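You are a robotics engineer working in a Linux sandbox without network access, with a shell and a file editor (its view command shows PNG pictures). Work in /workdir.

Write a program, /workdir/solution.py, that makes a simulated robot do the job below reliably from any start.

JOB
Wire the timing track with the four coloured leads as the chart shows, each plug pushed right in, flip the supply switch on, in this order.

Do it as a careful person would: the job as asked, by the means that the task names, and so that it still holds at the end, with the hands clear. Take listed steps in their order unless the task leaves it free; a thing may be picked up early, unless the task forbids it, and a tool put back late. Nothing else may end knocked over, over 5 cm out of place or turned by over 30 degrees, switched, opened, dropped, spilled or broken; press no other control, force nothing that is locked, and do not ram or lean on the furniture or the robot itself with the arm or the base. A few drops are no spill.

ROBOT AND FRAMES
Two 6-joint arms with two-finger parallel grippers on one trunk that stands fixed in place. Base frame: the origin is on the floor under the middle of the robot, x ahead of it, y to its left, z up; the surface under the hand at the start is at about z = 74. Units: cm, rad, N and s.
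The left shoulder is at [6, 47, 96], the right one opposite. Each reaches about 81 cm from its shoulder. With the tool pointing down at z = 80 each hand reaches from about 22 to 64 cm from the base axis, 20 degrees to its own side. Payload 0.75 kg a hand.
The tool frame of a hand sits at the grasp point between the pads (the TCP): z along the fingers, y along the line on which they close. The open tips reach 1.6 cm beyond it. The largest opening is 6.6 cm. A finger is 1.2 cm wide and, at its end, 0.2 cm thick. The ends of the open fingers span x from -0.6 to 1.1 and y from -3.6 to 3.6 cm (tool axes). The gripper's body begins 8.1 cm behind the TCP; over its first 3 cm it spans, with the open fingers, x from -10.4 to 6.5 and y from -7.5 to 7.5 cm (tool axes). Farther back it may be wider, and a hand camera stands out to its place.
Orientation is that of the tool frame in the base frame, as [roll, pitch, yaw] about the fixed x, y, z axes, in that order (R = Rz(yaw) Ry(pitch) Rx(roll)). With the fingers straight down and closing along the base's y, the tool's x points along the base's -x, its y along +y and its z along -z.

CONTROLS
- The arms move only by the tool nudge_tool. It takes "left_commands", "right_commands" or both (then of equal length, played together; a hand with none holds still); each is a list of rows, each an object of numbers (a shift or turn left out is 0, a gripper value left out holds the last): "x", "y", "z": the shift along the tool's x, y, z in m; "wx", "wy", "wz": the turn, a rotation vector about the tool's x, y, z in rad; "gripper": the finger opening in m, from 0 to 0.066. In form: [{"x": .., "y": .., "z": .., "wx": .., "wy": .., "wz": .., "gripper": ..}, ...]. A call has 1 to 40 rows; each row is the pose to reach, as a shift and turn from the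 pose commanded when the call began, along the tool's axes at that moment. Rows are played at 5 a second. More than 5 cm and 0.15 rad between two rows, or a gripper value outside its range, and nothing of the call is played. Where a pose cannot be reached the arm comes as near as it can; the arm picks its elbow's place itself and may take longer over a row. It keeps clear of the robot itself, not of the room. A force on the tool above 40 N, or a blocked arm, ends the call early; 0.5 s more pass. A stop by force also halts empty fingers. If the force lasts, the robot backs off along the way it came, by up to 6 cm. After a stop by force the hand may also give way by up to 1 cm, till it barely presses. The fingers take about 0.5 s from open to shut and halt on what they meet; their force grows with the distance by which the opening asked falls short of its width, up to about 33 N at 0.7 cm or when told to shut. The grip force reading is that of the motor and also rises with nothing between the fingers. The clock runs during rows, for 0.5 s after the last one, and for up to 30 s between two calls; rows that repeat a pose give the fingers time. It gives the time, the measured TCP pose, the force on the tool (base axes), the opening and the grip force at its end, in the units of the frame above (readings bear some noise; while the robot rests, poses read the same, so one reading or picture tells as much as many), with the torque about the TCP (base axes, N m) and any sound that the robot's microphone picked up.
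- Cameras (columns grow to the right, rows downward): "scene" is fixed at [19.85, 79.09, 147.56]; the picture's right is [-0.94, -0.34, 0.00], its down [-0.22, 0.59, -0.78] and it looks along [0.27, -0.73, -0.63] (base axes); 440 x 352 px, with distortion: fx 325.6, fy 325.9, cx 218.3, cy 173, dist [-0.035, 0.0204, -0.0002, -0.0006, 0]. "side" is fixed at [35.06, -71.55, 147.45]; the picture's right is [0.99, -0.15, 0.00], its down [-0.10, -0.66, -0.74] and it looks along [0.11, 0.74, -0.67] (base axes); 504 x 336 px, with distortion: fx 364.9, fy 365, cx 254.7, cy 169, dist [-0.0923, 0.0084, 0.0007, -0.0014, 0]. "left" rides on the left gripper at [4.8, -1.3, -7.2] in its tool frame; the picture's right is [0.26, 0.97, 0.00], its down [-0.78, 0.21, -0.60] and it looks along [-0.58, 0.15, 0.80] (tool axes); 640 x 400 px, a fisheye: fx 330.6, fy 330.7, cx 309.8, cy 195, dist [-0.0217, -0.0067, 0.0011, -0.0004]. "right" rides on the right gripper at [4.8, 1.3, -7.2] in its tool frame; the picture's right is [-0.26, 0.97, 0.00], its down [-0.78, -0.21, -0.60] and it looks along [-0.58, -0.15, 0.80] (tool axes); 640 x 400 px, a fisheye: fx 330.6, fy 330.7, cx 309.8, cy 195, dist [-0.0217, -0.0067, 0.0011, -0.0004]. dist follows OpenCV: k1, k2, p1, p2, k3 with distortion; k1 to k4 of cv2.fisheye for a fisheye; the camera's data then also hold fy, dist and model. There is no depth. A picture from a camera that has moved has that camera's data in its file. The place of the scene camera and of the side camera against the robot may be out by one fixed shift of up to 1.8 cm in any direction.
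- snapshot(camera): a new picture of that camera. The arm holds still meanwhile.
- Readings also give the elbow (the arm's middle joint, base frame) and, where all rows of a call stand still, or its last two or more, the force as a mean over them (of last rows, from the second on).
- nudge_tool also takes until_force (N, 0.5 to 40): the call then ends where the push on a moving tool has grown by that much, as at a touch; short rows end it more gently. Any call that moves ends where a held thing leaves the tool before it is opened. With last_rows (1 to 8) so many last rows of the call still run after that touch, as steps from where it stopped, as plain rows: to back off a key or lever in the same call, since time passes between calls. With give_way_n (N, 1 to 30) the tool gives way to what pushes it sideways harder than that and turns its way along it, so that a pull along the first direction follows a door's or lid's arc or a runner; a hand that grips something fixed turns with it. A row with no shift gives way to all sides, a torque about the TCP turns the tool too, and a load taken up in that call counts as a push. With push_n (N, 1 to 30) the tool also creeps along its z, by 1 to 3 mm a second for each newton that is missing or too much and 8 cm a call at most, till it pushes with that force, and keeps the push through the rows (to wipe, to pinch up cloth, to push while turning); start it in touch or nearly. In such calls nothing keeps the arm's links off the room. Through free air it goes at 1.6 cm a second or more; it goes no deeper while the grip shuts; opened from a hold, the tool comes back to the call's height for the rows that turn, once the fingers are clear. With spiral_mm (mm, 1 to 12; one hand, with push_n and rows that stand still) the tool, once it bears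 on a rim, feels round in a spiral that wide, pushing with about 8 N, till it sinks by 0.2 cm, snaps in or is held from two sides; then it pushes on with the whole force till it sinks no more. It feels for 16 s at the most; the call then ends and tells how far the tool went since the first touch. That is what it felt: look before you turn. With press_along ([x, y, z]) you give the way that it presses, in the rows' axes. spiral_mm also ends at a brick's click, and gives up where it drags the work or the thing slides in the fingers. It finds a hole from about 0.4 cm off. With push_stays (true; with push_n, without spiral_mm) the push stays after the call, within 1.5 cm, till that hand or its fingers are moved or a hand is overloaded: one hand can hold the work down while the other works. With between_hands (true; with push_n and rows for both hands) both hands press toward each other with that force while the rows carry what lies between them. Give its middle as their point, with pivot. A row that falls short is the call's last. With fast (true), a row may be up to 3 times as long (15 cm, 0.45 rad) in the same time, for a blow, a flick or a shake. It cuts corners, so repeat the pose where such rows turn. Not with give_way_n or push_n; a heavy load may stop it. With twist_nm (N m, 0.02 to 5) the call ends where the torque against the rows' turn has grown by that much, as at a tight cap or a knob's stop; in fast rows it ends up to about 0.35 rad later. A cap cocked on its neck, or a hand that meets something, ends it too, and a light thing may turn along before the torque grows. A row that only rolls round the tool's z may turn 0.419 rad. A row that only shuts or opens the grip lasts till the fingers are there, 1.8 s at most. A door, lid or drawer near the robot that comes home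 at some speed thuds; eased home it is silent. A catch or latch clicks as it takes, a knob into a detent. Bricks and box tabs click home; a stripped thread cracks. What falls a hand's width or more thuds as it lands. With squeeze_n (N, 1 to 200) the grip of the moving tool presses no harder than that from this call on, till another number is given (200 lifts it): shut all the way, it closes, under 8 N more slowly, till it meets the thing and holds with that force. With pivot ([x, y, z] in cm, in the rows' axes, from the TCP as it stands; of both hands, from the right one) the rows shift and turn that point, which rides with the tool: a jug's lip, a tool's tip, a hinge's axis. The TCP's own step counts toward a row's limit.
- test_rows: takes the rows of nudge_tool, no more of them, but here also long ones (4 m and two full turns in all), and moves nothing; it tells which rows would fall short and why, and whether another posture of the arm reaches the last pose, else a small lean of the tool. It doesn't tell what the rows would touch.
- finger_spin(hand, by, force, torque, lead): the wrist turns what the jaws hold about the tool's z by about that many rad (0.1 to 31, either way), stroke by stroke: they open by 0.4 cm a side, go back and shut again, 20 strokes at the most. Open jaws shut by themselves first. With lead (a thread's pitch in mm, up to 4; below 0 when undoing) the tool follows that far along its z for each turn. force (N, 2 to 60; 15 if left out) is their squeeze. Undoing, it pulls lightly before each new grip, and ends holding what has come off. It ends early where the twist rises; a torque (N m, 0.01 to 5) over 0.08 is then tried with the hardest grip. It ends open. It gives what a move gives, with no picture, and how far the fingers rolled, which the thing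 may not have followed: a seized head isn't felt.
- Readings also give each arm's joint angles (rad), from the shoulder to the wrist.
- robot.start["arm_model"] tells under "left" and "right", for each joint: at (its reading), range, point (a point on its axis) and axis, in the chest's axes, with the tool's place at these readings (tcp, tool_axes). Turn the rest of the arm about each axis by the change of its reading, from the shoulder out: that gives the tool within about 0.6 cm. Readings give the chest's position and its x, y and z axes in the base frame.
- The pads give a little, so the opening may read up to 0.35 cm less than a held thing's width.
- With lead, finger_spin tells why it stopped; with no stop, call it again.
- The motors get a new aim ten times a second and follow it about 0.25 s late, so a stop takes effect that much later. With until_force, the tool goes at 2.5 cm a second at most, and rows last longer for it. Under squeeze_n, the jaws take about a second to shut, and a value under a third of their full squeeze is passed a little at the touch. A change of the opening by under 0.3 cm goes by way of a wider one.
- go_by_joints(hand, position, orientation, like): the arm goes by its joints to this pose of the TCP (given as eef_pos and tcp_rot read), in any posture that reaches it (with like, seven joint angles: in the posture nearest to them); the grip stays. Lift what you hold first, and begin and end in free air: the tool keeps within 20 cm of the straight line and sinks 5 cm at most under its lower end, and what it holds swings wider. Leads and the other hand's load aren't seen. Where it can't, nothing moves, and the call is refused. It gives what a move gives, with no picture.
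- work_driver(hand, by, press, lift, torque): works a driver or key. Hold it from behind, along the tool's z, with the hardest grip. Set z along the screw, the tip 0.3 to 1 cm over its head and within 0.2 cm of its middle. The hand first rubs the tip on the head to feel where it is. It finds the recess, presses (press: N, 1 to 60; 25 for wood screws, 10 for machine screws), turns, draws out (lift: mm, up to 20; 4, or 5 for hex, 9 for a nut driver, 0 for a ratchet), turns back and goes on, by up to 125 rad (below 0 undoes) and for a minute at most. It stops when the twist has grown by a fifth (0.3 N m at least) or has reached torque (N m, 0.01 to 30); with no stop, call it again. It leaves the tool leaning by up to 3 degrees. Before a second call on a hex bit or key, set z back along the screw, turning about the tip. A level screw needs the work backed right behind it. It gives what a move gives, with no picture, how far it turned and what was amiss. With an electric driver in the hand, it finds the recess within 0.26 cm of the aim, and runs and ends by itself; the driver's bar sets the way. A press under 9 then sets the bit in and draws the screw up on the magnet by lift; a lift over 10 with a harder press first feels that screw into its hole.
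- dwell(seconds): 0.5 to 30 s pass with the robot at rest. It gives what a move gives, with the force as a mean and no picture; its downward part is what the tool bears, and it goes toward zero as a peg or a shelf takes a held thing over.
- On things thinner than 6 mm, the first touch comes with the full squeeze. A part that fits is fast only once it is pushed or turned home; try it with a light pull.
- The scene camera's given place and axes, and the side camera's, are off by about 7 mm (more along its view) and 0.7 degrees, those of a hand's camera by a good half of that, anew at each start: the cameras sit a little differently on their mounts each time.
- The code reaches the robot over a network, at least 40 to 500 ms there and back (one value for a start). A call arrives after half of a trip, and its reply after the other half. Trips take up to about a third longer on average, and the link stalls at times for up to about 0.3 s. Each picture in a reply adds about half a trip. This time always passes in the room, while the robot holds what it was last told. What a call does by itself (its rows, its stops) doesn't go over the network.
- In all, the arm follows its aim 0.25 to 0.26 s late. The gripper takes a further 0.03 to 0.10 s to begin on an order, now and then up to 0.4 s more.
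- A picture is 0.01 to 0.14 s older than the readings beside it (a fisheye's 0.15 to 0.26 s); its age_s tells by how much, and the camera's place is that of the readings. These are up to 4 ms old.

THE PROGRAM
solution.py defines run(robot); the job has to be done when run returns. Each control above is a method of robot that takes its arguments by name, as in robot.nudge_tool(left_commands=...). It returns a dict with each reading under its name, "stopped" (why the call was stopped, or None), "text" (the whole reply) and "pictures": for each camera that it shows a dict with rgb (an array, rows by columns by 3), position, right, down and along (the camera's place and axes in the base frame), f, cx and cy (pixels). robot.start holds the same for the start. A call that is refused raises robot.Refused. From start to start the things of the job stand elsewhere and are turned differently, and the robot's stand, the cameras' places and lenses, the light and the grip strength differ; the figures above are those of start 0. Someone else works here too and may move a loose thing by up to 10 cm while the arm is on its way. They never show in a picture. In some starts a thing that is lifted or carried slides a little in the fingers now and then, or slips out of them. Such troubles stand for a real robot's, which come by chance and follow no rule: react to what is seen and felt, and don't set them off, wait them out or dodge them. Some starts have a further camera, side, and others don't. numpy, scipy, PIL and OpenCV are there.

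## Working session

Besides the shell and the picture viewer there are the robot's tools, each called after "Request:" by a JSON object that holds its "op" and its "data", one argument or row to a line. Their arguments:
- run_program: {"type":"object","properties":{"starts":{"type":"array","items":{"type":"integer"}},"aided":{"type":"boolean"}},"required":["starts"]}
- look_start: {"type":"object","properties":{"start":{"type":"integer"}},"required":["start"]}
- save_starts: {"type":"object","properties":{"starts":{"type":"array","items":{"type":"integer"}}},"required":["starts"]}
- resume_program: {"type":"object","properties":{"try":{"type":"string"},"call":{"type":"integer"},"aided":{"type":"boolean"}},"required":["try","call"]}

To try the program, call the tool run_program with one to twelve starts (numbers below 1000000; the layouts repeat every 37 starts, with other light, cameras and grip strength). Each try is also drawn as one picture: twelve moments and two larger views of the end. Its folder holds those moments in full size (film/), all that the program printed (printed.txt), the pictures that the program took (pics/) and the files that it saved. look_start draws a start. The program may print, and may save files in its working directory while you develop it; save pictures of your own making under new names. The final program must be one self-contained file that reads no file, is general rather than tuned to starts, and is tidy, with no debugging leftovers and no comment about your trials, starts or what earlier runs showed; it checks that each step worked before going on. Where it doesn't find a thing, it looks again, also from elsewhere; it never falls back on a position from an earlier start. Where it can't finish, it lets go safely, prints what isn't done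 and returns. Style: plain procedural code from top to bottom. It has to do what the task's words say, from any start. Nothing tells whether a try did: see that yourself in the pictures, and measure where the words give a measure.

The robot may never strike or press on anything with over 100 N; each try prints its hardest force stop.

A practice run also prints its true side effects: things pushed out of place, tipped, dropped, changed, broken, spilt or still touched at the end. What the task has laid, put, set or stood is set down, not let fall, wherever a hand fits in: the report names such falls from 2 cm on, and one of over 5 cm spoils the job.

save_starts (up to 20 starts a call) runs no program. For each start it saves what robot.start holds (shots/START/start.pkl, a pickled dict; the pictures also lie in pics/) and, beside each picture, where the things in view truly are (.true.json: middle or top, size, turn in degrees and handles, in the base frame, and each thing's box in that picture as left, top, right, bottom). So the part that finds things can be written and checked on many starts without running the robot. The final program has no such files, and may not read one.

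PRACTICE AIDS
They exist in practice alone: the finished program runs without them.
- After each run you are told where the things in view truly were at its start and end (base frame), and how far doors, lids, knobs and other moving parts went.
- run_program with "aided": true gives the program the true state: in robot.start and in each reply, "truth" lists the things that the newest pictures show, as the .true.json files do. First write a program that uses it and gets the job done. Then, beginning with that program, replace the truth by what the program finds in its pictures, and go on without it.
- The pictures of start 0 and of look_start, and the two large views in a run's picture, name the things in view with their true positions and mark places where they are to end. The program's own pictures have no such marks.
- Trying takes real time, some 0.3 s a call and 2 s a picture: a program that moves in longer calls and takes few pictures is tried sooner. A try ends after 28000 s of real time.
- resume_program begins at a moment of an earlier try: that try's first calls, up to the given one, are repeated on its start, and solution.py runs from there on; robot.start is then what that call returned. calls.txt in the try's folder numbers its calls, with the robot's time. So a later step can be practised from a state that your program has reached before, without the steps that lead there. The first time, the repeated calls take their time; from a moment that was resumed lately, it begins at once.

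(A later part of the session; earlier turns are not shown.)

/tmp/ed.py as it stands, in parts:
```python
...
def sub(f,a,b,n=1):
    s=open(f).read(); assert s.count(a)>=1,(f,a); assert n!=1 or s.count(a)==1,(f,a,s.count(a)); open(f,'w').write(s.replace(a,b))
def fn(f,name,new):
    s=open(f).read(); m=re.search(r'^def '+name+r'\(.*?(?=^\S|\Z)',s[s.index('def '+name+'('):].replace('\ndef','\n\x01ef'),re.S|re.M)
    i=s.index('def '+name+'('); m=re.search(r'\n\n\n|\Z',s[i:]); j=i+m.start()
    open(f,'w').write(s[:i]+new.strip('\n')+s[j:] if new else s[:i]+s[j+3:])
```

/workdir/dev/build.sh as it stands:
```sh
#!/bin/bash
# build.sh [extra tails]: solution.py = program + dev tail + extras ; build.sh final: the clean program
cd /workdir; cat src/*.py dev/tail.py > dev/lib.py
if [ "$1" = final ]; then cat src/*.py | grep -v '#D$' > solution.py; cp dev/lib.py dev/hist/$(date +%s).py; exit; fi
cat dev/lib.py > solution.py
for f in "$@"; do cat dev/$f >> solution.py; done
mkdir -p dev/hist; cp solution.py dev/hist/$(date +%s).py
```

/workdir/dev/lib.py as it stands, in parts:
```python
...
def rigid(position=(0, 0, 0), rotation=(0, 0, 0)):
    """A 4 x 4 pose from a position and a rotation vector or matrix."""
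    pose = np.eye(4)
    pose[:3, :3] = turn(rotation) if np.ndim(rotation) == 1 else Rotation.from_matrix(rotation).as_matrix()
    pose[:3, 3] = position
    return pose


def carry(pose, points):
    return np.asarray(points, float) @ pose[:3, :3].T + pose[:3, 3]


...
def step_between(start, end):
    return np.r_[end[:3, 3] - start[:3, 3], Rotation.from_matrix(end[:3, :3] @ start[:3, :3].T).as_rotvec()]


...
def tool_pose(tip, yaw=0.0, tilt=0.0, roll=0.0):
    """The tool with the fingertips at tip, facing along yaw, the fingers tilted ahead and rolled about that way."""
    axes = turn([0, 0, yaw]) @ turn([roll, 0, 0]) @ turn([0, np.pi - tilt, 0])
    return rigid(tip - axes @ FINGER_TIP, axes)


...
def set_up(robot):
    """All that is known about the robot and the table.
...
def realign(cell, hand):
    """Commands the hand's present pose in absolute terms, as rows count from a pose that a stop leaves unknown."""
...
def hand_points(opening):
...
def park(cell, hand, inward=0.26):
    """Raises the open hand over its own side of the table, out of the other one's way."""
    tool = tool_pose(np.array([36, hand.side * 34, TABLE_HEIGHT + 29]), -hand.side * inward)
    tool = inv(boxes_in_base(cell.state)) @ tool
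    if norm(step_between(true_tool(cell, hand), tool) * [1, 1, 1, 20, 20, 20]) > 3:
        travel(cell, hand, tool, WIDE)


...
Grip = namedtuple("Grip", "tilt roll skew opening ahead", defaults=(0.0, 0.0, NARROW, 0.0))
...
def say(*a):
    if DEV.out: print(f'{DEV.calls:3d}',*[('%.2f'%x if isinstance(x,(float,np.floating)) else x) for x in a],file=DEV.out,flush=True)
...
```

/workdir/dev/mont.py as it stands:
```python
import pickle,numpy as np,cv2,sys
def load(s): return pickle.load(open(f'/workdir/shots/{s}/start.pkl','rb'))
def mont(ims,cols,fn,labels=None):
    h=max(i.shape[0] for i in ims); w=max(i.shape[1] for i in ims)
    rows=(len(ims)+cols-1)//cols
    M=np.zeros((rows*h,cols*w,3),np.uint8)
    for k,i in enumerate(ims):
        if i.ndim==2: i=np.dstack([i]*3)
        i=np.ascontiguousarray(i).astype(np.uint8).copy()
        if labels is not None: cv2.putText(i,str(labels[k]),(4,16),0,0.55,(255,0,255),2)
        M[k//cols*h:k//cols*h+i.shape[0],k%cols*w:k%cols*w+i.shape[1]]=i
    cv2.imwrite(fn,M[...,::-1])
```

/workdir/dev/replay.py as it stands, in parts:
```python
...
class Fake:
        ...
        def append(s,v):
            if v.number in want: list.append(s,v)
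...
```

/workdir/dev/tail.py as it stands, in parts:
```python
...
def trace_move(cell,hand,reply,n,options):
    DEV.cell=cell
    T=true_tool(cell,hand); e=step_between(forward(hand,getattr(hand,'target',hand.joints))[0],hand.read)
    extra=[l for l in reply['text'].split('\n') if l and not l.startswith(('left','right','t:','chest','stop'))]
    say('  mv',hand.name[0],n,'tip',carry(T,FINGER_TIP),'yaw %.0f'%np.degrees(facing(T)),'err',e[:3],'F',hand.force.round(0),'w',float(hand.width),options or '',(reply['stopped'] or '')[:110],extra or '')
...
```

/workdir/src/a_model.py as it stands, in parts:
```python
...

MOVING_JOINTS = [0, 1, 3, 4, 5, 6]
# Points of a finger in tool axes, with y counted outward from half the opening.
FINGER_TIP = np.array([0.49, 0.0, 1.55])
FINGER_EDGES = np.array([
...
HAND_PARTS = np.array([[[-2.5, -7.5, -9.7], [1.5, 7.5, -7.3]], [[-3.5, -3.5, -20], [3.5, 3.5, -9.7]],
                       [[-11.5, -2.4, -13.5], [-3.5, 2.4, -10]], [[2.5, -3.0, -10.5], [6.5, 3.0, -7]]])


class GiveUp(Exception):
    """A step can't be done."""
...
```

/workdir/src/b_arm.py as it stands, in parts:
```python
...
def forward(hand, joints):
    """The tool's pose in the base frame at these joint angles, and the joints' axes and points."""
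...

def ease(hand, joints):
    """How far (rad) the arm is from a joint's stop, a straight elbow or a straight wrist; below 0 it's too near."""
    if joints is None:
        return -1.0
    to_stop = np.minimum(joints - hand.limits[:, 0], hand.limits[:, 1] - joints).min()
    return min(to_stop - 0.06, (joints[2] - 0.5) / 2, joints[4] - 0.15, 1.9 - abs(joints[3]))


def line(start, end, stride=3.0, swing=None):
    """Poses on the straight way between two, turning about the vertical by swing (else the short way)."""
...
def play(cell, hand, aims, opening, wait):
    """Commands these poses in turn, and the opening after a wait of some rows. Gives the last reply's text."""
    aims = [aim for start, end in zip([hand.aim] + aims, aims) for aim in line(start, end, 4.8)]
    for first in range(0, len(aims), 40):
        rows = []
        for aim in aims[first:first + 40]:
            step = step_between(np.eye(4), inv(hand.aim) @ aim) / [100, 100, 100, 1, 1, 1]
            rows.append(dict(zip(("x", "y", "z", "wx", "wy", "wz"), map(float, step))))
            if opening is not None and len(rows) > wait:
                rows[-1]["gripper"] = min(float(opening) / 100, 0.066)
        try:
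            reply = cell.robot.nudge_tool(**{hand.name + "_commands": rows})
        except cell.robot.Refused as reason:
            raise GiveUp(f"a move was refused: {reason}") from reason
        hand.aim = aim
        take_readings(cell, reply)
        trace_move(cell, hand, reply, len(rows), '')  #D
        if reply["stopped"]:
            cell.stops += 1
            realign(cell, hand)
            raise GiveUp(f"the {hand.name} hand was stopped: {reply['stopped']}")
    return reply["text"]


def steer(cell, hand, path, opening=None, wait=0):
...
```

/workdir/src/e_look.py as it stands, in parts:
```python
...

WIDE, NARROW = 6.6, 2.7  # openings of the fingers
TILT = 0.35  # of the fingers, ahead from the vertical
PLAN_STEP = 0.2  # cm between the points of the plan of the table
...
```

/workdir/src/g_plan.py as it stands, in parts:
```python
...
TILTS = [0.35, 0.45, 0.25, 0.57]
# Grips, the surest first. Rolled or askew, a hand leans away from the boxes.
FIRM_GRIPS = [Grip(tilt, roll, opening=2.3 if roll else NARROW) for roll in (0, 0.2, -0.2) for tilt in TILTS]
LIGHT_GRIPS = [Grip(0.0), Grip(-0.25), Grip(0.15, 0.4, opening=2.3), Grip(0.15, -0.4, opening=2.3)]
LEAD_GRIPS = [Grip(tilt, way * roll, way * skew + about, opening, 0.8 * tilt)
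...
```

```bash
cd /workdir; cat > dev/x5.py <<'E'

import re
def main(robot):
    cell=set_up(robot)
    for h in cell.hands: realign(cell,h)
    cell.state[:3]=50,-13,74
    for h in cell.hands: park(cell,h)
    res=[]
    def test(hand,poses):
        rows=[]
        for aim in poses:
            step = step_between(np.eye(4), inv(hand.aim) @ aim) / [100, 100, 100, 1, 1, 1]
            rows.append(dict(zip(("x", "y", "z", "wx", "wy", "wz"), map(float, step))))
        return robot.test_rows(**{hand.name+'_commands':rows})
    rng=np.random.default_rng(0)
    cases=[(0,y,74,yaw,tilt,0) for y in (0,15,30,40) for yaw,tilt in ((0,0),(1.57,0),(1.57,.35))]
    cases+=[(0,15,z,yaw,tilt,roll) for z in (73.5,77,80,84) for yaw in (0,.8,1.57,2.2,-.8,-1.57) for tilt in (0,.35) for roll in (0,)]
    cases+=[(0,15,73.5,yaw,tilt,roll) for yaw in (1.3,1.57,1.85) for tilt in (0.15,.25,.35,.45,.57) for roll in (-.2,0,.1,.2,.3,.4)]
    cases+=[(1,-20,73.5,-yaw,tilt,-roll) for yaw in (1.3,1.57,1.85) for tilt in (0.15,.35) for roll in (0,.2,.4)]
    for i in range(150):
        h=rng.integers(2); cases.append((h,(1-2*h)*rng.uniform(0,35),rng.uniform(73,84),(1-2*h)*rng.uniform(-1.8,2.2),rng.uniform(-.25,.6),rng.uniform(-.5,.5)))
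    xs=[38]+list(np.arange(34,15,-0.5))
    for h,y,z,yaw,tilt,roll in cases:
        hand=cell.hands[h]
        r=test(hand,[tool_pose(np.array([x,y,z]),yaw,tilt,roll) for x in xs])
        m=re.search(r'\(row (\d+): ([^;]*); short by ([\d.]+) cm',r['text'])
        x,why=(xs[int(m[1])-1]+float(m[3]),m[2]) if m else (None,r['text'][:80])
        res.append((h,y,z,yaw,tilt,roll,x,why)); say(h,y,z,yaw,tilt,roll,x,why[-14:])
    pickle.dump(res,open('body.pkl','wb'))
E
dev/build.sh x5.py
```

```text
(no output)
```

Request:
{"op": "run_program", "data": {
  "starts": [79],
  "aided": true
}}

```text
start 79: the program ran to its end; ended at 55 s after 322 calls; force stops 0; side effects: none; picture: runs/022_start79/film.png
truly, at the start (base frame, cm): yellow lead middle [21.9, -5.8, 74.2]; yellow plug middle [24.1, 18.9, 74.6], turned -15.0 degrees; yellow plug middle [21.2, -30.7, 74.6], turned -7.0 degrees; black lead middle [27.5, 6.3, 74.2]; black plug middle [27.4, 31.0, 74.6], turned 0.0 degrees; black plug middle [25.9, -18.3, 74.6], turned -12.0 degrees; red lead middle [36.1, -1.8, 74.2]; red plug middle [36.2, 23.4, 74.6], turned 0.0 degrees; red plug middle [35.9, -27.1, 74.6], turned 0.0 degrees; green lead middle [42.7, 2.0, 74.2]; green plug middle [42.0, 27.2, 74.6], turned 2.0 degrees; green plug middle [43.5, -23.3, 74.6], turned 2.0 degrees; supply switch middle [54.1, -13.0, 81.5], turned to -12.0 degrees (shut -12.0, open 12.0)
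truly, at the end (base frame, cm): yellow lead middle [21.9, -5.8, 74.2]; yellow plug middle [24.1, 18.9, 74.6], turned -15.0 degrees; yellow plug middle [21.2, -30.7, 74.6], turned -7.0 degrees; black lead middle [27.5, 6.3, 74.2]; black plug middle [27.4, 31.0, 74.6], turned 0.0 degrees; black plug middle [25.9, -18.3, 74.6], turned -12.0 degrees; red lead middle [36.1, -1.8, 74.2]; red plug middle [36.2, 23.4, 74.6], turned 0.0 degrees; red plug middle [35.9, -27.1, 74.6], turned 0.0 degrees; green lead middle [42.7, 2.0, 74.2]; green plug middle [42.0, 27.2, 74.6], turned 2.0 degrees; green plug middle [43.5, -23.3, 74.6], turned 2.0 degrees; supply switch middle [54.1, -13.0, 81.5], turned to -12.0 degrees (shut -12.0, open 12.0); playmat middle [53.5, -43.3, 76.0], its own corners [[46.8, -34.4, 74.5], [45.1, -51.7, 74.5], [57.9, -49.3, 74.5], [58.8, -34.4, 74.5]], 27% lying open; mat tray middle [53.5, -43.5, 75.7], turned -90.0 degrees
truly, parts that move: supply switch turns from -12 (shut) to 12 (open) degrees: -12 at the start, -12 to -12 on the way, -12 at the end
```

```bash
cd /workdir; python3 - <<'E'
import pickle,collections
R=pickle.load(open('runs/022_start79/body.pkl','rb'))
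print(collections.Counter(r[-1] for r in R))
f=lambda r:('%.1f'%r[6] if r[6] else '-')+('' if 'body' in r[7] else '*')
print([(r[1],r[3],r[4],f(r)) for r in R[:12]])
for i in range(4): print(R[12+12*i][2],[(r[3],r[4],f(r)) for r in R[12+12*i:24+12*i]])
for i in range(15): print(R[60+6*i][3:5],[f(r) for r in R[60+6*i:66+6*i]])
for i in range(6): print(R[150+3*i][3:5],[f(r) for r in R[150+3*i:153+3*i]])
E
python3 - <<'E'
import json,glob
for n in range(37):
    s={}
    for f in glob.glob(f'/workdir/shots/{n}/pics/*.true.json'):
        d=json.load(open(f))
        for t in (d if isinstance(d,list) else d.get('things',d)):
            if 'plug' in t['name'] and t['middle'][0]<27.5: s[tuple(t['middle'][:2])]=(t['name'][0],t.get('turn',t.get('turned')))
    print(n,s)
E
```

```text
Counter({"the arm would meet the robot's body": 266, 'joint 6 at its end (1 is at the shoulder)': 28, 'every row is in reach': 13, "the arm can't take that pose from this posture": 6, 'joint 2 at its end (1 is at the shoulder)': 4, 'joint 4 at its end (1 is at the shoulder)': 1})
[(0, 0, 0, '23.5'), (0, 1.57, 0, '25.4'), (0, 1.57, 0.35, '41.3*'), (15, 0, 0, '23.5'), (15, 1.57, 0, '25.4'), (15, 1.57, 0.35, '25.4'), (30, 0, 0, '23.5'), (30, 1.57, 0, '25.4'), (30, 1.57, 0.35, '25.4'), (40, 0, 0, '23.5'), (40, 1.57, 0, '25.4'), (40, 1.57, 0.35, '25.4')]
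73.5 [(0, 0, '23.8'), (0, 0.35, '26.8'), (0.8, 0, '23.9'), (0.8, 0.35, '26.5'), (1.57, 0, '25.4'), (1.57, 0.35, '25.4'), (2.2, 0, '31.2*'), (2.2, 0.35, '33.6*'), (-0.8, 0, '23.9'), (-0.8, 0.35, '26.5'), (-1.57, 0, '25.4'), (-1.57, 0.35, '25.4')]
77 [(0, 0, '20.0'), (0, 0.35, '25.7'), (0.8, 0, '23.6'), (0.8, 0.35, '25.1'), (1.57, 0, '23.7'), (1.57, 0.35, '23.8'), (2.2, 0, '31.7*'), (2.2, 0.35, '33.6*'), (-0.8, 0, '23.6'), (-0.8, 0.35, '25.2'), (-1.57, 0, '23.8'), (-1.57, 0.35, '23.9')]
80 [(0, 0, '18.9'), (0, 0.35, '20.3'), (0.8, 0, '22.1'), (0.8, 0.35, '23.3'), (1.57, 0, '22.8'), (1.57, 0.35, '23.1'), (2.2, 0, '31.7*'), (2.2, 0.35, '33.6*'), (-0.8, 0, '22.1'), (-0.8, 0.35, '23.4'), (-1.57, 0, '22.9'), (-1.57, 0.35, '23.1')]
84 [(0, 0, '-*'), (0, 0.35, '-*'), (0.8, 0, '-*'), (0.8, 0.35, '-*'), (1.57, 0, '-*'), (1.57, 0.35, '-*'), (2.2, 0, '32.2*'), (2.2, 0.35, '33.6*'), (-0.8, 0, '-*'), (-0.8, 0.35, '-*'), (-1.57, 0, '-*'), (-1.57, 0.35, '-*')]
(1.3, 0.15) ['27.6', '25.7', '24.8', '23.8', '22.4', '21.7']
(1.3, 0.25) ['27.9', '25.9', '25.1', '24.2', '22.8', '22.0']
(1.3, 0.35) ['28.0', '26.3', '25.3', '24.5', '23.5', '22.3']
(1.3, 0.45) ['28.2', '26.5', '25.6', '24.8', '23.9', '22.9']
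(1.3, 0.57) ['28.4', '26.8', '25.9', '25.1', '24.3', '23.4']
(1.57, 0.15) ['27.5', '25.4', '24.4', '23.3', '21.8', '21.2']
(1.57, 0.25) ['27.5', '25.4', '24.5', '23.5', '22.1', '21.3']
(1.57, 0.35) ['27.4', '25.4', '24.5', '23.6', '22.6', '21.4']
(1.57, 0.45) ['27.4', '25.4', '24.6', '23.7', '22.8', '21.7']
(1.57, 0.57) ['27.3', '25.4', '24.6', '23.8', '22.9', '22.0']
(1.85, 0.15) ['32.2*', '25.2', '24.3', '22.7', '22.0', '21.4']
(1.85, 0.25) ['32.2*', '24.9', '24.0', '22.5', '21.8', '21.2']
(1.85, 0.35) ['32.2*', '24.7', '23.8', '22.3', '21.7', '21.0']
(1.85, 0.45) ['32.2*', '24.4', '23.6', '22.4', '21.5', '20.9']
(1.85, 0.57) ['31.7*', '24.1', '23.3', '22.4', '21.3', '20.8']
(-1.3, 0.15) ['25.7', '23.8', '21.7']
(-1.3, 0.35) ['26.3', '24.5', '22.3']
(-1.57, 0.15) ['25.4', '23.3', '21.2']
(-1.57, 0.35) ['25.4', '23.5', '21.4']
(-1.85, 0.15) ['25.2', '22.7', '21.4']
(-1.85, 0.35) ['24.7', '22.3', '21.0']Traceback (most recent call last):
  File "<stdin>", line 7, in <module>
KeyError: 'middle'
```

```bash
cd /workdir; head -c 500 shots/5/pics/000_scene.true.json; echo; cat > dev/body.py <<'E'
import pickle,sys
sys.path.insert(0,'/workdir/dev')
from lib import *
from scipy.optimize import least_squares
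R=[r for r in pickle.load(open('/workdir/runs/022_start79/body.pkl','rb')) if 'body' in r[7] and r[6]<34]
T=[tool_pose(np.array([r[6],r[1],r[2]]),*r[3:6]) for r in R]
def dist(p,T,w=6.6):
    P=carry(T,hand_points(w)); d=P[:,[0,2]]-p[:2]
    return (norm(np.maximum(d,0),axis=1)+np.minimum(d.max(1),0)).min()
s=least_squares(lambda p:[dist(p,t)-p[2] for t in T],[17,82,1],loss='soft_l1',f_scale=.2)
print(s.x,np.percentile(s.fun,[0,5,25,50,75,95,100]))
for r,e in zip(R,s.fun):
    if abs(e)>0.7: print(np.array(r[:7]),'%.2f'%e)
L=pickle.load(open('/workdir/runs/020_start79/log.pkl','rb'))
for i,(n,k,r) in enumerate(L):
    if isinstance(r,dict) and "robot's body" in r.get('text',''):
        h=list(k)[0].split('_')[0]
        t=rigid(r[h+'_eef_pos'],Rotation.from_euler('xyz',r[h+'_tcp_rot']).as_matrix())
        print(i,'%.2f %.2f'%(dist(s.x,t,round(r[h+'_gripper_width'],1))-s.x[2],dist(s.x,t)-s.x[2]),end='; ')
E
python3 dev/body.py
```

```text
{"time_s": 0.0, "things": [{"name": "yellow lead", "centre": [21.9, -5.8, 74.2], "corners": [[23.4, 16.5, 74.6], [21.5, -28.2, 74.6], [21.5, -28.2, 74.6], [23.4, 16.5, 74.6]], "top_z": 74.6, "box": [289, 186, 310, 247]}, {"name": "yellow plug", "centre": [24.1, 18.9, 74.6], "size": [1.3, 1.3, 5.3], "yaw": -15.0, "tilt": 90, "foot_top_z": [73.8, 75.4], "box": [279, 246, 290, 258]}, {"name": "yellow plug", "centre": [21.2, -30.7, 74.6], "size": [1.3, 1.3, 5.3], "yaw": -7.0, "tilt": 90, "foot_top_z
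[ 238.62  304.43 -220.81] [-1.81 -0.67 -0.09  0.01  0.09  0.29  0.62]
[ 0.   15.   73.5   0.    0.35  0.   26.8 ] -0.79
[ 0.    6.95 74.    0.52  0.    0.17 22.2 ] -0.91
[ 0.    7.91 74.37 -0.65  0.25  0.05 25.7 ] -0.73
[ 0.   29.04 73.11 -0.34 -0.18  0.15 22.6 ] -0.78
[  1.   -12.27  74.88   0.23   0.39  -0.06  27.2 ] -0.84
[ 0.   24.37 74.5  -0.55  0.36  0.4  27.8 ] -1.73
[ 1.   -2.54 73.2  -0.52 -0.09  0.48 24.1 ] -1.81
[ 1.   -3.32 73.05  0.51  0.59 -0.24 28.6 ] -1.61
[  1.   -11.91  76.34  -0.38   0.27   0.11  24.6 ] -1.02
[ 0.   17.53 75.02 -0.62  0.24 -0.36 23.5 ] -0.95
[  1.   -22.86  75.    -0.08   0.59  -0.48  27.9 ] -1.48
[ 0.   20.14 77.67 -0.79  0.45  0.14 26.1 ] -0.76
210 -0.13 -0.32; 217 -0.11 -0.36; 237 -0.02 -0.39; 244 -0.07 -0.42; 264 -0.16 -0.87; 271 -0.20 -0.79; 291 -0.15 -1.08; 298 -0.12 -1.06; 318 -0.06 -0.32; 325 -0.07 -0.26; 347 -0.28 -1.32; 354 -0.11 -1.13; 374 -0.04 -0.38; 381 -0.04 -0.41; 401 -0.02 -1.43; 408 -0.04 -1.47; 428 0.00 -1.69; 435 -0.06 -1.64; 455 -0.04 -0.44; 462 -0.04 -0.40; 482 -0.30 -1.20; 489 -0.09 -1.15; 509 -0.07 -1.52; 516 0.01 -1.54; 538 -0.10 -0.36; 545 -0.03 -0.39; 
```

```bash
cd /workdir; python3 - <<'E'
import json,glob
for n in range(37):
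    s={}
    for f in glob.glob(f'/workdir/shots/{n}/pics/*.true.json'):
        for t in json.load(open(f))['things']:
            if 'plug' in t['name'] and t['centre'][0]<26.5: s[tuple(t['centre'][:2])]=(t['name'][0],t.get('yaw'))
    if s: print(n,s)
E
cat dev/dry.py; cat >> dev/body.py <<'E'
print()
for w in (2.7,2.3,1.6):
  for yaw in (1.3,1.57,1.85):
    out=[]
    for tilt,roll in ((.35,0),(.35,.2),(.35,.3),(.35,.4),(.15,.4),(.1,.5)):
        out.append(min(x for x in np.arange(17,30,.1) if dist(np.array([17.8,83.6]),tool_pose(np.array([x,15,74]),yaw,tilt,roll),w)>0))
    print(w,yaw,np.array(out))
E
python3 dev/body.py | tail -9
```

```text
1 {(25.1, -29.9): ('y', -2.0)}
2 {(21.5, 31.6): ('y', 0.0), (21.3, -18.9): ('y', 0.0)}
3 {(22.1, -30.7): ('y', -6.0)}
4 {(25.8, -20.2): ('y', -6.0)}
5 {(24.1, 18.9): ('y', -15.0), (21.2, -30.7): ('y', -7.0), (25.9, -18.3): ('b', -12.0)}
7 {(24.4, -9.7): ('y', -22.0), (22.4, 23.3): ('b', 2.0)}
8 {(21.7, 23.5): ('y', 0.0), (21.5, -27.0): ('y', 0.0), (26.3, -28.5): ('b', -1.0)}
11 {(23.6, -34.7): ('y', 0.0), (22.2, 18.8): ('b', 5.0)}
15 {(24.0, 32.4): ('y', -1.0), (22.7, -18.1): ('y', -1.0)}
16 {(24.2, 31.6): ('y', 2.0), (26.1, -18.8): ('y', 2.0)}
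17 {(26.1, 21.3): ('y', 8.0)}
18 {(25.0, 17.7): ('y', 2.0)}
19 {(26.3, 27.0): ('y', 3.0)}
20 {(23.9, 24.0): ('y', 7.0)}
22 {(21.9, 23.3): ('y', 1.0), (23.2, -27.1): ('y', 2.0), (21.2, -34.1): ('b', -12.0)}
23 {(24.7, 6.5): ('y', 7.0), (26.3, -30.2): ('b', 11.0)}
27 {(23.9, 36.3): ('y', -2.0), (22.3, -14.1): ('y', -2.0)}
28 {(26.1, 18.2): ('y', 14.0), (26.0, -28.6): ('r', -9.0)}
29 {(20.6, 32.6): ('y', 1.0), (21.9, -17.9): ('y', 1.0)}
30 {(22.8, 34.1): ('y', 1.0), (23.7, -16.3): ('y', 1.0)}
31 {(21.9, 24.3): ('y', -1.0), (21.2, -26.2): ('y', -1.0)}
32 {(22.7, 19.2): ('y', -1.0), (22.2, -31.3): ('y', -1.0)}
33 {(22.0, 33.2): ('y', -1.0), (21.4, -17.3): ('y', -1.0)}
34 {(21.8, 23.8): ('y', 2.0), (24.0, -26.7): ('y', 2.0), (23.6, 34.3): ('b', 4.0)}
35 {(22.8, 25.0): ('y', 0.0), (23.0, -25.5): ('y', 0.0), (25.6, 32.0): ('b', 5.0)}
36 {(20.5, 21.2): ('y', 2.0), (22.3, -29.2): ('y', 2.0)}
"""dry run against an ideal arm with old pictures: catches typos"""
import sys,pickle,os,importlib.util,numpy as np
sp=importlib.util.spec_from_file_location('m','/workdir/solution.py'); m=importlib.util.module_from_spec(sp); sp.loader.exec_module(m)
from types import SimpleNamespace
st=pickle.load(open('/workdir/shots/0/start.pkl','rb'))
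class R:
    class Refused(Exception): pass
    start=st
    def __init__(s): s.c=m.set_up(SimpleNamespace(start=st)); s.r=dict(st,stopped=None,text='')
    def put(s,h,T):
        h.aim=T; q=m.solve_joints(h,T,h.joints); h.joints=q
        s.r=dict(s.r); s.r[h.name+'_eef_pos']=T[:3,3].tolist(); s.r[h.name+'_tcp_rot']=m.Rotation.from_matrix(T[:3,:3]).as_euler('xyz'); s.r[h.name+'_joint angles']=np.insert(q,2,0)
    def nudge_tool(s,**k):
        for h in s.c.hands:
            A=h.aim
            for x in k.get(h.name+'_commands',[]): s.put(h,A@m.rigid([100*x[c] for c in 'xyz'],[x['w'+c] for c in 'xyz']))
        return s.r
    def go_by_joints(s,hand,position,orientation,like): s.put(s.c.hands[hand=='right'],m.rigid(position,m.Rotation.from_euler('xyz',orientation).as_matrix())); return s.r
    def snapshot(s,camera): return st
os.chdir('/tmp'); os.environ['KEEP']='1'; m.run(R())
2.7 1.3 [26.3 24.5 22.3 20.6 20.  19.3]
2.7 1.57 [25.4 23.6 21.4 19.7 19.5 19.2]
2.7 1.85 [25.  22.3 20.1 19.2 19.3 19.2]
2.3 1.3 [26.3 24.5 22.3 20.6 19.8 19.1]
2.3 1.57 [25.4 23.6 21.4 19.5 19.3 19. ]
2.3 1.85 [25.  22.3 20.1 19.1 19.1 19.1]
1.6 1.3 [26.3 24.5 22.3 20.6 19.6 18.8]
1.6 1.57 [25.4 23.6 21.4 19.2 19.  18.7]
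1.6 1.85 [25.  22.3 20.1 18.8 18.8 18.8]
```

```bash
cd /workdir; dev/tr 020_start100 108 124 | cut -c1-200; python3 - <<'E'
import pickle,numpy as np
np.set_printoptions(precision=3,suppress=True)
L=pickle.load(open('runs/020_start100/log.pkl','rb'))
print(np.array([list(r.values()) for r in L[118][1]['left_commands']]))
print(L[117][2]['text'][:400]); print(L[0][2]['arm_model']['left']['range'])
E
```

```text
108 loc 0 [] [0. 0. 0.] [0. 0. 0.]
108 plug yellow [-24.69 44.55 0.59] ypr [89.8 -0. -0.2] 1.20 crowd 0.00
108 plug yellow [-25.06 -8.58 0.59] ypr [-90. -0. -0.9] 1.19 crowd 0.00
108 plug black [-13.4 35.7 0.59] ypr [89.5 -0. -3.4] 1.16 crowd 0.00
108 plug black [-13.58 -17.7 0.59] ypr [-89.3 -0. -0.1] 1.15 crowd 0.00
108 plug red [-10.46 29.94 0.59] ypr [88.7 -0.1 0.1] 1.12 crowd 0.14
108 plug green [-9.81 5.08 0.59] ypr [-83.7 0. 3.] 1.02 crowd 0.04
108 plug black [0.94 31.43 0.59] ypr [-167.3 0.1 -0.] 0.93 crowd 0.00
108 STEP 2 pull_clear left [-9.98 18.08 0.2] ypr [91.5 0. 0.] [0.1 0. 0. 2. 0.08] [-25.98 10.08 0.2] ypr [91.5 0. 0.]
109 mv r 8 tip [-19.24 -26.32 28.86] yaw 14 err [-0.1 -0.03 -0.06] F [8. 4. 3.] w 6.59 
110 mv l 18 tip [-9.95 16.85 6.75] yaw 92 err [-0.01 0.17 -0.21] F [-8. 10. 1.] w 2.67 
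111 loc 8 ['3'] [-0.01 0.1 0.18] [0.2 0.4 0.]
111 sight [-10.12 18.08 0.2] ypr [86.3 0. 0.]
112 mv l 4 tip [-10.15 18.21 1.74] yaw 86 err [-0.05 0.07 -0.08] F [0. -0. 4.] w 1.99 
113 loc 5 ['3'] [0.05 -0.07 0.07] [-0.1 -0. -0.]
113 sight [-10.12 18.08 0.2] ypr [86.5 0. 0.]
114 mv l 5 tip [-10.03 18.2 0.09] yaw 86 err [0.08 0.04 0.3] F [-11. 10. 10.] w 2.01 
115 loc 0 [] [0. 0. 0.] [0. 0. 0.]
115 sight [-10.09 18.08 0.2] ypr [85.3 0. 0.]
115 miss [0.05 -0.04 0.03]
116 mv l 5 tip [-9.97 18.14 0.09] yaw 86 err [0.05 -0.06 0.01] F [1. -2. 1.] w 0.30 
117 mv l 13 tip [-17.52 17.1 1.11] yaw 100 err [8.62 6.92 0.62] F [-3. 8. -0.] w 0.30 stopped in row 13 (left hand): the arm was blocked; the commanded pose is now the measured one 
118 mv l 0 tip [-17.23 17.29 1.15] yaw 100 err [8.9 7.1 0.66] F [-0. 2. 1.] w 0.30 BY JOINTS 
118 SETBACK the left hand was stopped: stopped in row 13 (left hand): the arm was blocked; the commanded pose is now the measured one
119 mv l 10 tip [-9.89 18.32 1.34] yaw 87 err [0.14 0.12 -0.21] F [0. -0. 4.] w 0.30 
120 mv l 4 tip [-9.94 18.3 0.01] yaw 87 err [0.09 0.1 0.18] F [-4. 5. 8.] w 0.31 
121 mv l 2 tip [-9.93 18.3 0.] yaw 87 err [0.1 0.1 0.41] F [-5. 6. 11.] w 0.32 
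122 mv l 5 tip [-9.86 18.21 0.04] yaw 86 err [0.06 -0.09 0.05] F [3. -3. -0.] w 1.61 
123 mv l 5 tip [-10.06 17.67 5.51] yaw 86 err [-0.09 0.05 -0.51] F [2. -0. -6.] w 1.61 
124 mv l 20 tip [-16.51 34.04 31.74] yaw -15 err [-0. 0.04 -0.22] F [-1. -2. -4.] w 6.59 Traceback (most recent call last):
  File "<stdin>", line 4, in <module>
KeyError: 'left_commands'
```

```bash
cd /workdir; dev/build.sh; cat dev/replay.py | head -40; ls runs/020_start100/pics | sed -n 40,52p
```

```text
"""replay.py RUN calls [crop x,y,w,h,k] [raw]: replays a run with the code it ran with, draws those pictures"""
import sys,glob,os,pickle,importlib.util
sys.path.insert(0,'/workdir/dev')
from mont import *
def rundir(a): return sorted(glob.glob('/workdir/runs/*'))[-1] if a=='-' else glob.glob('/workdir/runs/'+a)[0]
class Done(BaseException): pass
class Fake:
    class Refused(Exception): pass
    def __init__(s,L,last): s.L=L; s.start=L[0][2]; s.i=0; s.last=min(last,len(L)-1)
    def __getattr__(s,n):
        def call(**kw):
            s.i+=1
            if s.i>s.last: raise Done()
            if s.L[s.i][0]!=n: print('diverged at',s.i); raise Done()
            if isinstance(s.L[s.i][2],str): raise s.Refused(s.L[s.i][2])
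            return s.L[s.i][2]
        return call
def replay(a,want,code=None):
    d=rundir(a); os.environ['KEEP']='1'
    code=code or os.environ.get("CODE") or d+"/solution.py"
    sp=importlib.util.spec_from_file_location('m',code); m=importlib.util.module_from_spec(sp); sp.loader.exec_module(m)
    class Keep(list):
        def append(s,v):
            if v.number in want: list.append(s,v)
    m.DEV.views=Keep(); os.chdir('/tmp')
    try: m.run(Fake(pickle.load(open(d+'/log.pkl','rb')),max(want)))
    except Done: pass
    return m
def draw(m,v,crop,raw=False):
    x,y,w,h,k=crop
    im=cv2.resize(np.clip(v.rgb*float(os.environ.get('GAIN',1)),0,255).astype(np.uint8),None,fx=k,fy=k,interpolation=cv2.INTER_CUBIC)
    P=lambda p:tuple(np.round((p+.5)*k-.5).astype(int))
    if not raw:
        for mk in v.marks: cv2.circle(im,P(m.project(v,mk.place)),1,(255,0,255),-1)
        for c,p,q in v.fits:
            p=v.pose@p
            for px in m.project(v,m.carry(p,np.r_[m.plug_outline(v,c,p)[0],[[m.PINS[c][0],0,0]]])): cv2.circle(im,P(px),int(k>1),(0,255,255) if q>.5 else (255,128,0),-1)
    return im[::-1,::-1][int(y*k):int((y+h)*k),int(x*k):int((x+w)*k)]
if __name__=='__main__':
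    want=set()
061_right.png
063_left.json
063_left.png
065_left.json
065_left.png
070_left.json
070_left.png
072_left.json
072_left.png
074_left.json
074_left.png
085_left.json
085_left.png
```

```bash
cd /workdir; python3 dev/replay.py 020_start100 102,111,113,115 "0,0,640,400,1" raw
```

```text
(no output)
```

View /workdir/view/a.png

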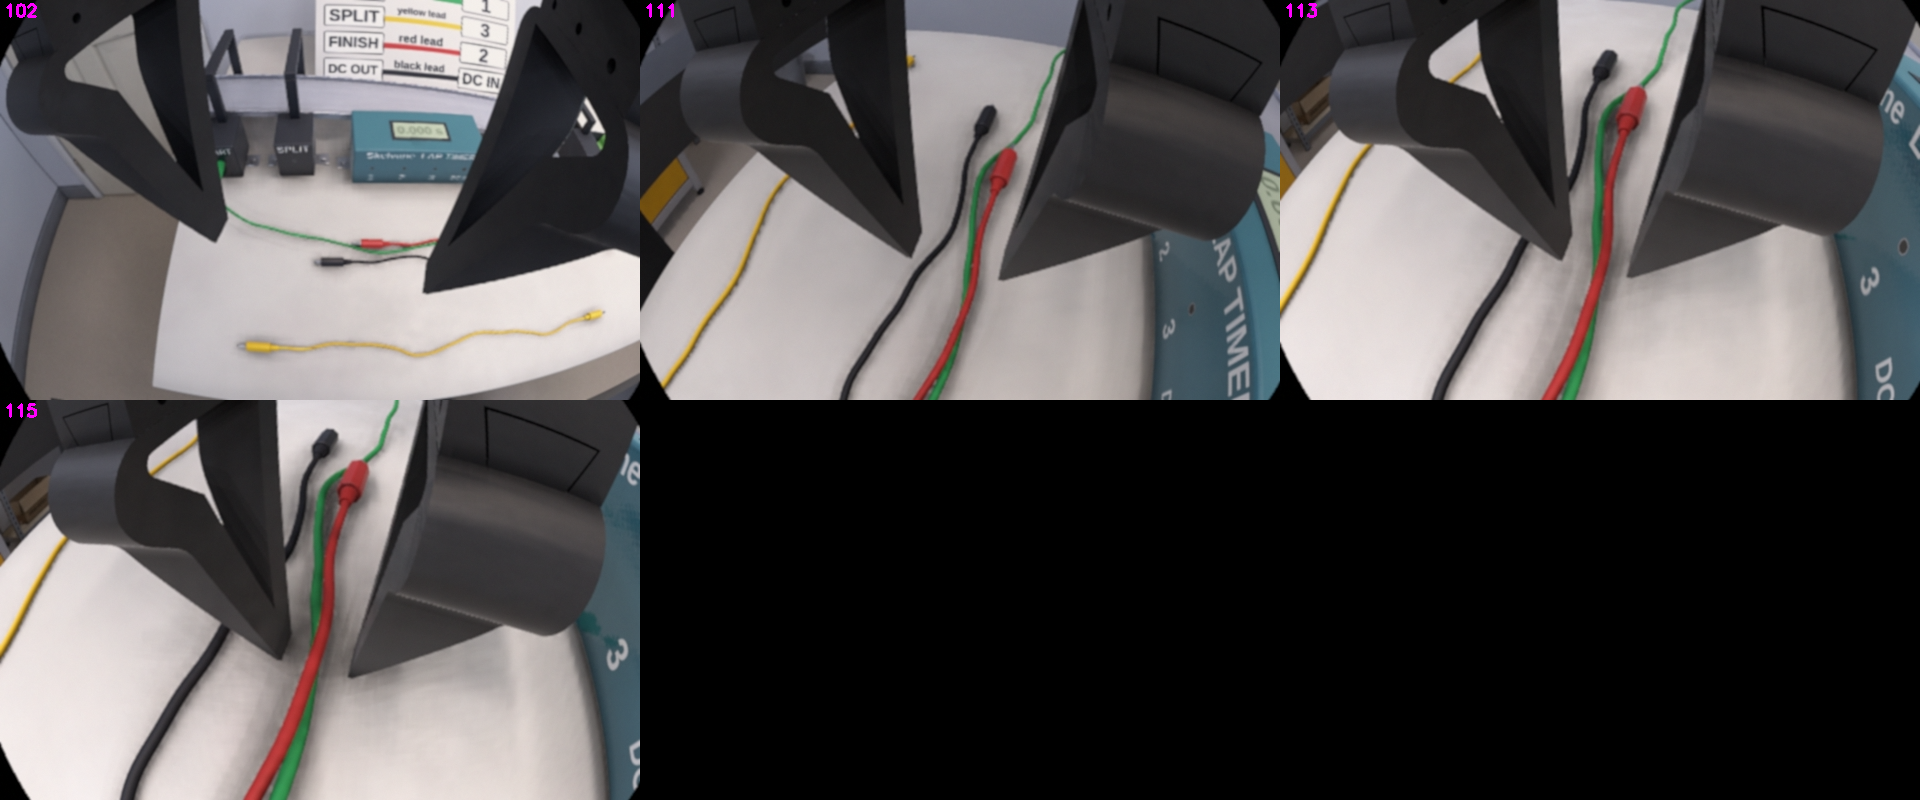

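```bash
cd /workdir; cat dev/ed.py
python3 - <<'E'
import sys; sys.path.insert(0,'/workdir/dev')
from ed import *
sub('a_model.py','''[[2.5, -3.0, -10.5], [6.5, 3.0, -7]]])
''','''[[2.5, -3.0, -10.5], [6.5, 3.0, -7]]])
TRUNK_FRONT, TRUNK_TOP = 17.8, 83.6  # in the base frame: the robot keeps its hands out of this
''')
fn('b_arm.py','ease','''def ease(hand, joints):
    """How far (rad) the arm is from a joint's stop, a straight elbow or wrist, or the trunk; below 0 it's too near."""
    if joints is None:
        return -1.0
    to_stop = np.minimum(joints - hand.limits[:, 0], hand.limits[:, 1] - joints).min()
    x, _, z = carry(forward(hand, joints)[0], hand_points(NARROW)).T
    to_trunk = np.maximum(x - TRUNK_FRONT, z - TRUNK_TOP).min()
    return min(to_stop - 0.06, (joints[2] - 0.5) / 2, joints[4] - 0.15, 1.9 - abs(joints[3]), (to_trunk - 0.7) / 30)
''')
sub('e_look.py','''WIDE, NARROW = 6.6, 2.7  # openings of the fingers
''','')
sub('a_model.py','''MOVING_JOINTS = [0, 1, 3, 4, 5, 6]
''','''MOVING_JOINTS = [0, 1, 3, 4, 5, 6]
WIDE, NARROW = 6.6, 2.7  # openings of the fingers
''')
sub('b_arm.py','''            raise GiveUp(f"the {hand.name} hand was stopped: {reply['stopped']}")
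''','''            raise GiveUp(f"the {hand.name} hand was stopped: {reply['stopped']}")
        if "out of reach" in reply["text"]:
            realign(cell, hand)
''')
sub('g_plan.py','''for roll in (0, 0.2, -0.2) for tilt in TILTS]''','''
              for roll in (0, 0.2, -0.2, 0.3, -0.3, 0.4, -0.4) for tilt in TILTS]''')
sub('g_plan.py','''LIGHT_GRIPS = [Grip(0.0), Grip(-0.25), Grip(0.15, 0.4, opening=2.3), Grip(0.15, -0.4, opening=2.3)]''',
'''LIGHT_GRIPS = [Grip(0.0), Grip(-0.25)] + [Grip(0.15, roll, opening=2.3) for roll in (0.4, -0.4, 0.5, -0.5)]''')
sub('g_plan.py','NARROW) \n','NARROW)\n')
E
dev/build.sh; python3 dev/names.py
```

```text
import re
def sub(f,a,b,n=1):
    s=open(f).read(); assert s.count(a)>=1,(f,a); assert n!=1 or s.count(a)==1,(f,a,s.count(a)); open(f,'w').write(s.replace(a,b))
def fn(f,name,new):
    s=open(f).read(); m=re.search(r'^def '+name+r'\(.*?(?=^\S|\Z)',s[s.index('def '+name+'('):].replace('\ndef','\n\x01ef'),re.S|re.M)
    i=s.index('def '+name+'('); m=re.search(r'\n\n\n|\Z',s[i:]); j=i+m.start()
    open(f,'w').write(s[:i]+new.strip('\n')+s[j:] if new else s[:i]+s[j+3:])
unused []Traceback (most recent call last):
  File "<stdin>", line 3, in <module>
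  File "/workdir/dev/ed.py", line 3, in sub
    s=open(f).read(); assert s.count(a)>=1,(f,a); assert n!=1 or s.count(a)==1,(f,a,s.count(a)); open(f,'w').write(s.replace(a,b))
      ~~~~^^^
FileNotFoundError: [Errno 2] No such file or directory: 'a_model.py'
```

```bash
cd /workdir/src; python3 - <<'E'
import sys; sys.path.insert(0,'/workdir/dev')
from ed import *
sub('a_model.py','''[[2.5, -3.0, -10.5], [6.5, 3.0, -7]]])
''','''[[2.5, -3.0, -10.5], [6.5, 3.0, -7]]])
TRUNK_FRONT, TRUNK_TOP = 17.8, 83.6  # in the base frame: the robot keeps its hands out of this
''')
fn('b_arm.py','ease','''def ease(hand, joints):
    """How far (rad) the arm is from a joint's stop, a straight elbow or wrist, or the trunk; below 0 it's too near."""
    if joints is None:
        return -1.0
    to_stop = np.minimum(joints - hand.limits[:, 0], hand.limits[:, 1] - joints).min()
    x, _, z = carry(forward(hand, joints)[0], hand_points(NARROW)).T
    to_trunk = np.maximum(x - TRUNK_FRONT, z - TRUNK_TOP).min()
    return min(to_stop - 0.06, (joints[2] - 0.5) / 2, joints[4] - 0.15, 1.9 - abs(joints[3]), (to_trunk - 0.7) / 30)
''')
sub('e_look.py','''WIDE, NARROW = 6.6, 2.7  # openings of the fingers
''','')
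sub('a_model.py','''MOVING_JOINTS = [0, 1, 3, 4, 5, 6]
''','''MOVING_JOINTS = [0, 1, 3, 4, 5, 6]
WIDE, NARROW = 6.6, 2.7  # openings of the fingers
''')
sub('b_arm.py','''            raise GiveUp(f"the {hand.name} hand was stopped: {reply['stopped']}")
''','''            raise GiveUp(f"the {hand.name} hand was stopped: {reply['stopped']}")
        if "out of reach" in reply["text"]:
            realign(cell, hand)
''')
sub('g_plan.py',''' for roll in (0, 0.2, -0.2) for tilt in TILTS]''','''
              for roll in (0, 0.2, -0.2, 0.3, -0.3, 0.4, -0.4) for tilt in TILTS]''')
sub('g_plan.py','''LIGHT_GRIPS = [Grip(0.0), Grip(-0.25), Grip(0.15, 0.4, opening=2.3), Grip(0.15, -0.4, opening=2.3)]''',
'''LIGHT_GRIPS = [Grip(0.0), Grip(-0.25)] + [Grip(0.15, roll, opening=2.3) for roll in (0.4, -0.4, 0.5, -0.5)]''')
E
cd ..; sed -i "s/if l and not l.startswith(('left','right','t:','chest','stop'))\]/if l and ('out of reach' in l or not l.startswith(('left','right','t:','chest','stop')))]/" dev/tail.py; dev/build.sh; python3 dev/names.py; python3 dev/plans.py 020_start100 "100,108"
```

```text
unused []
```

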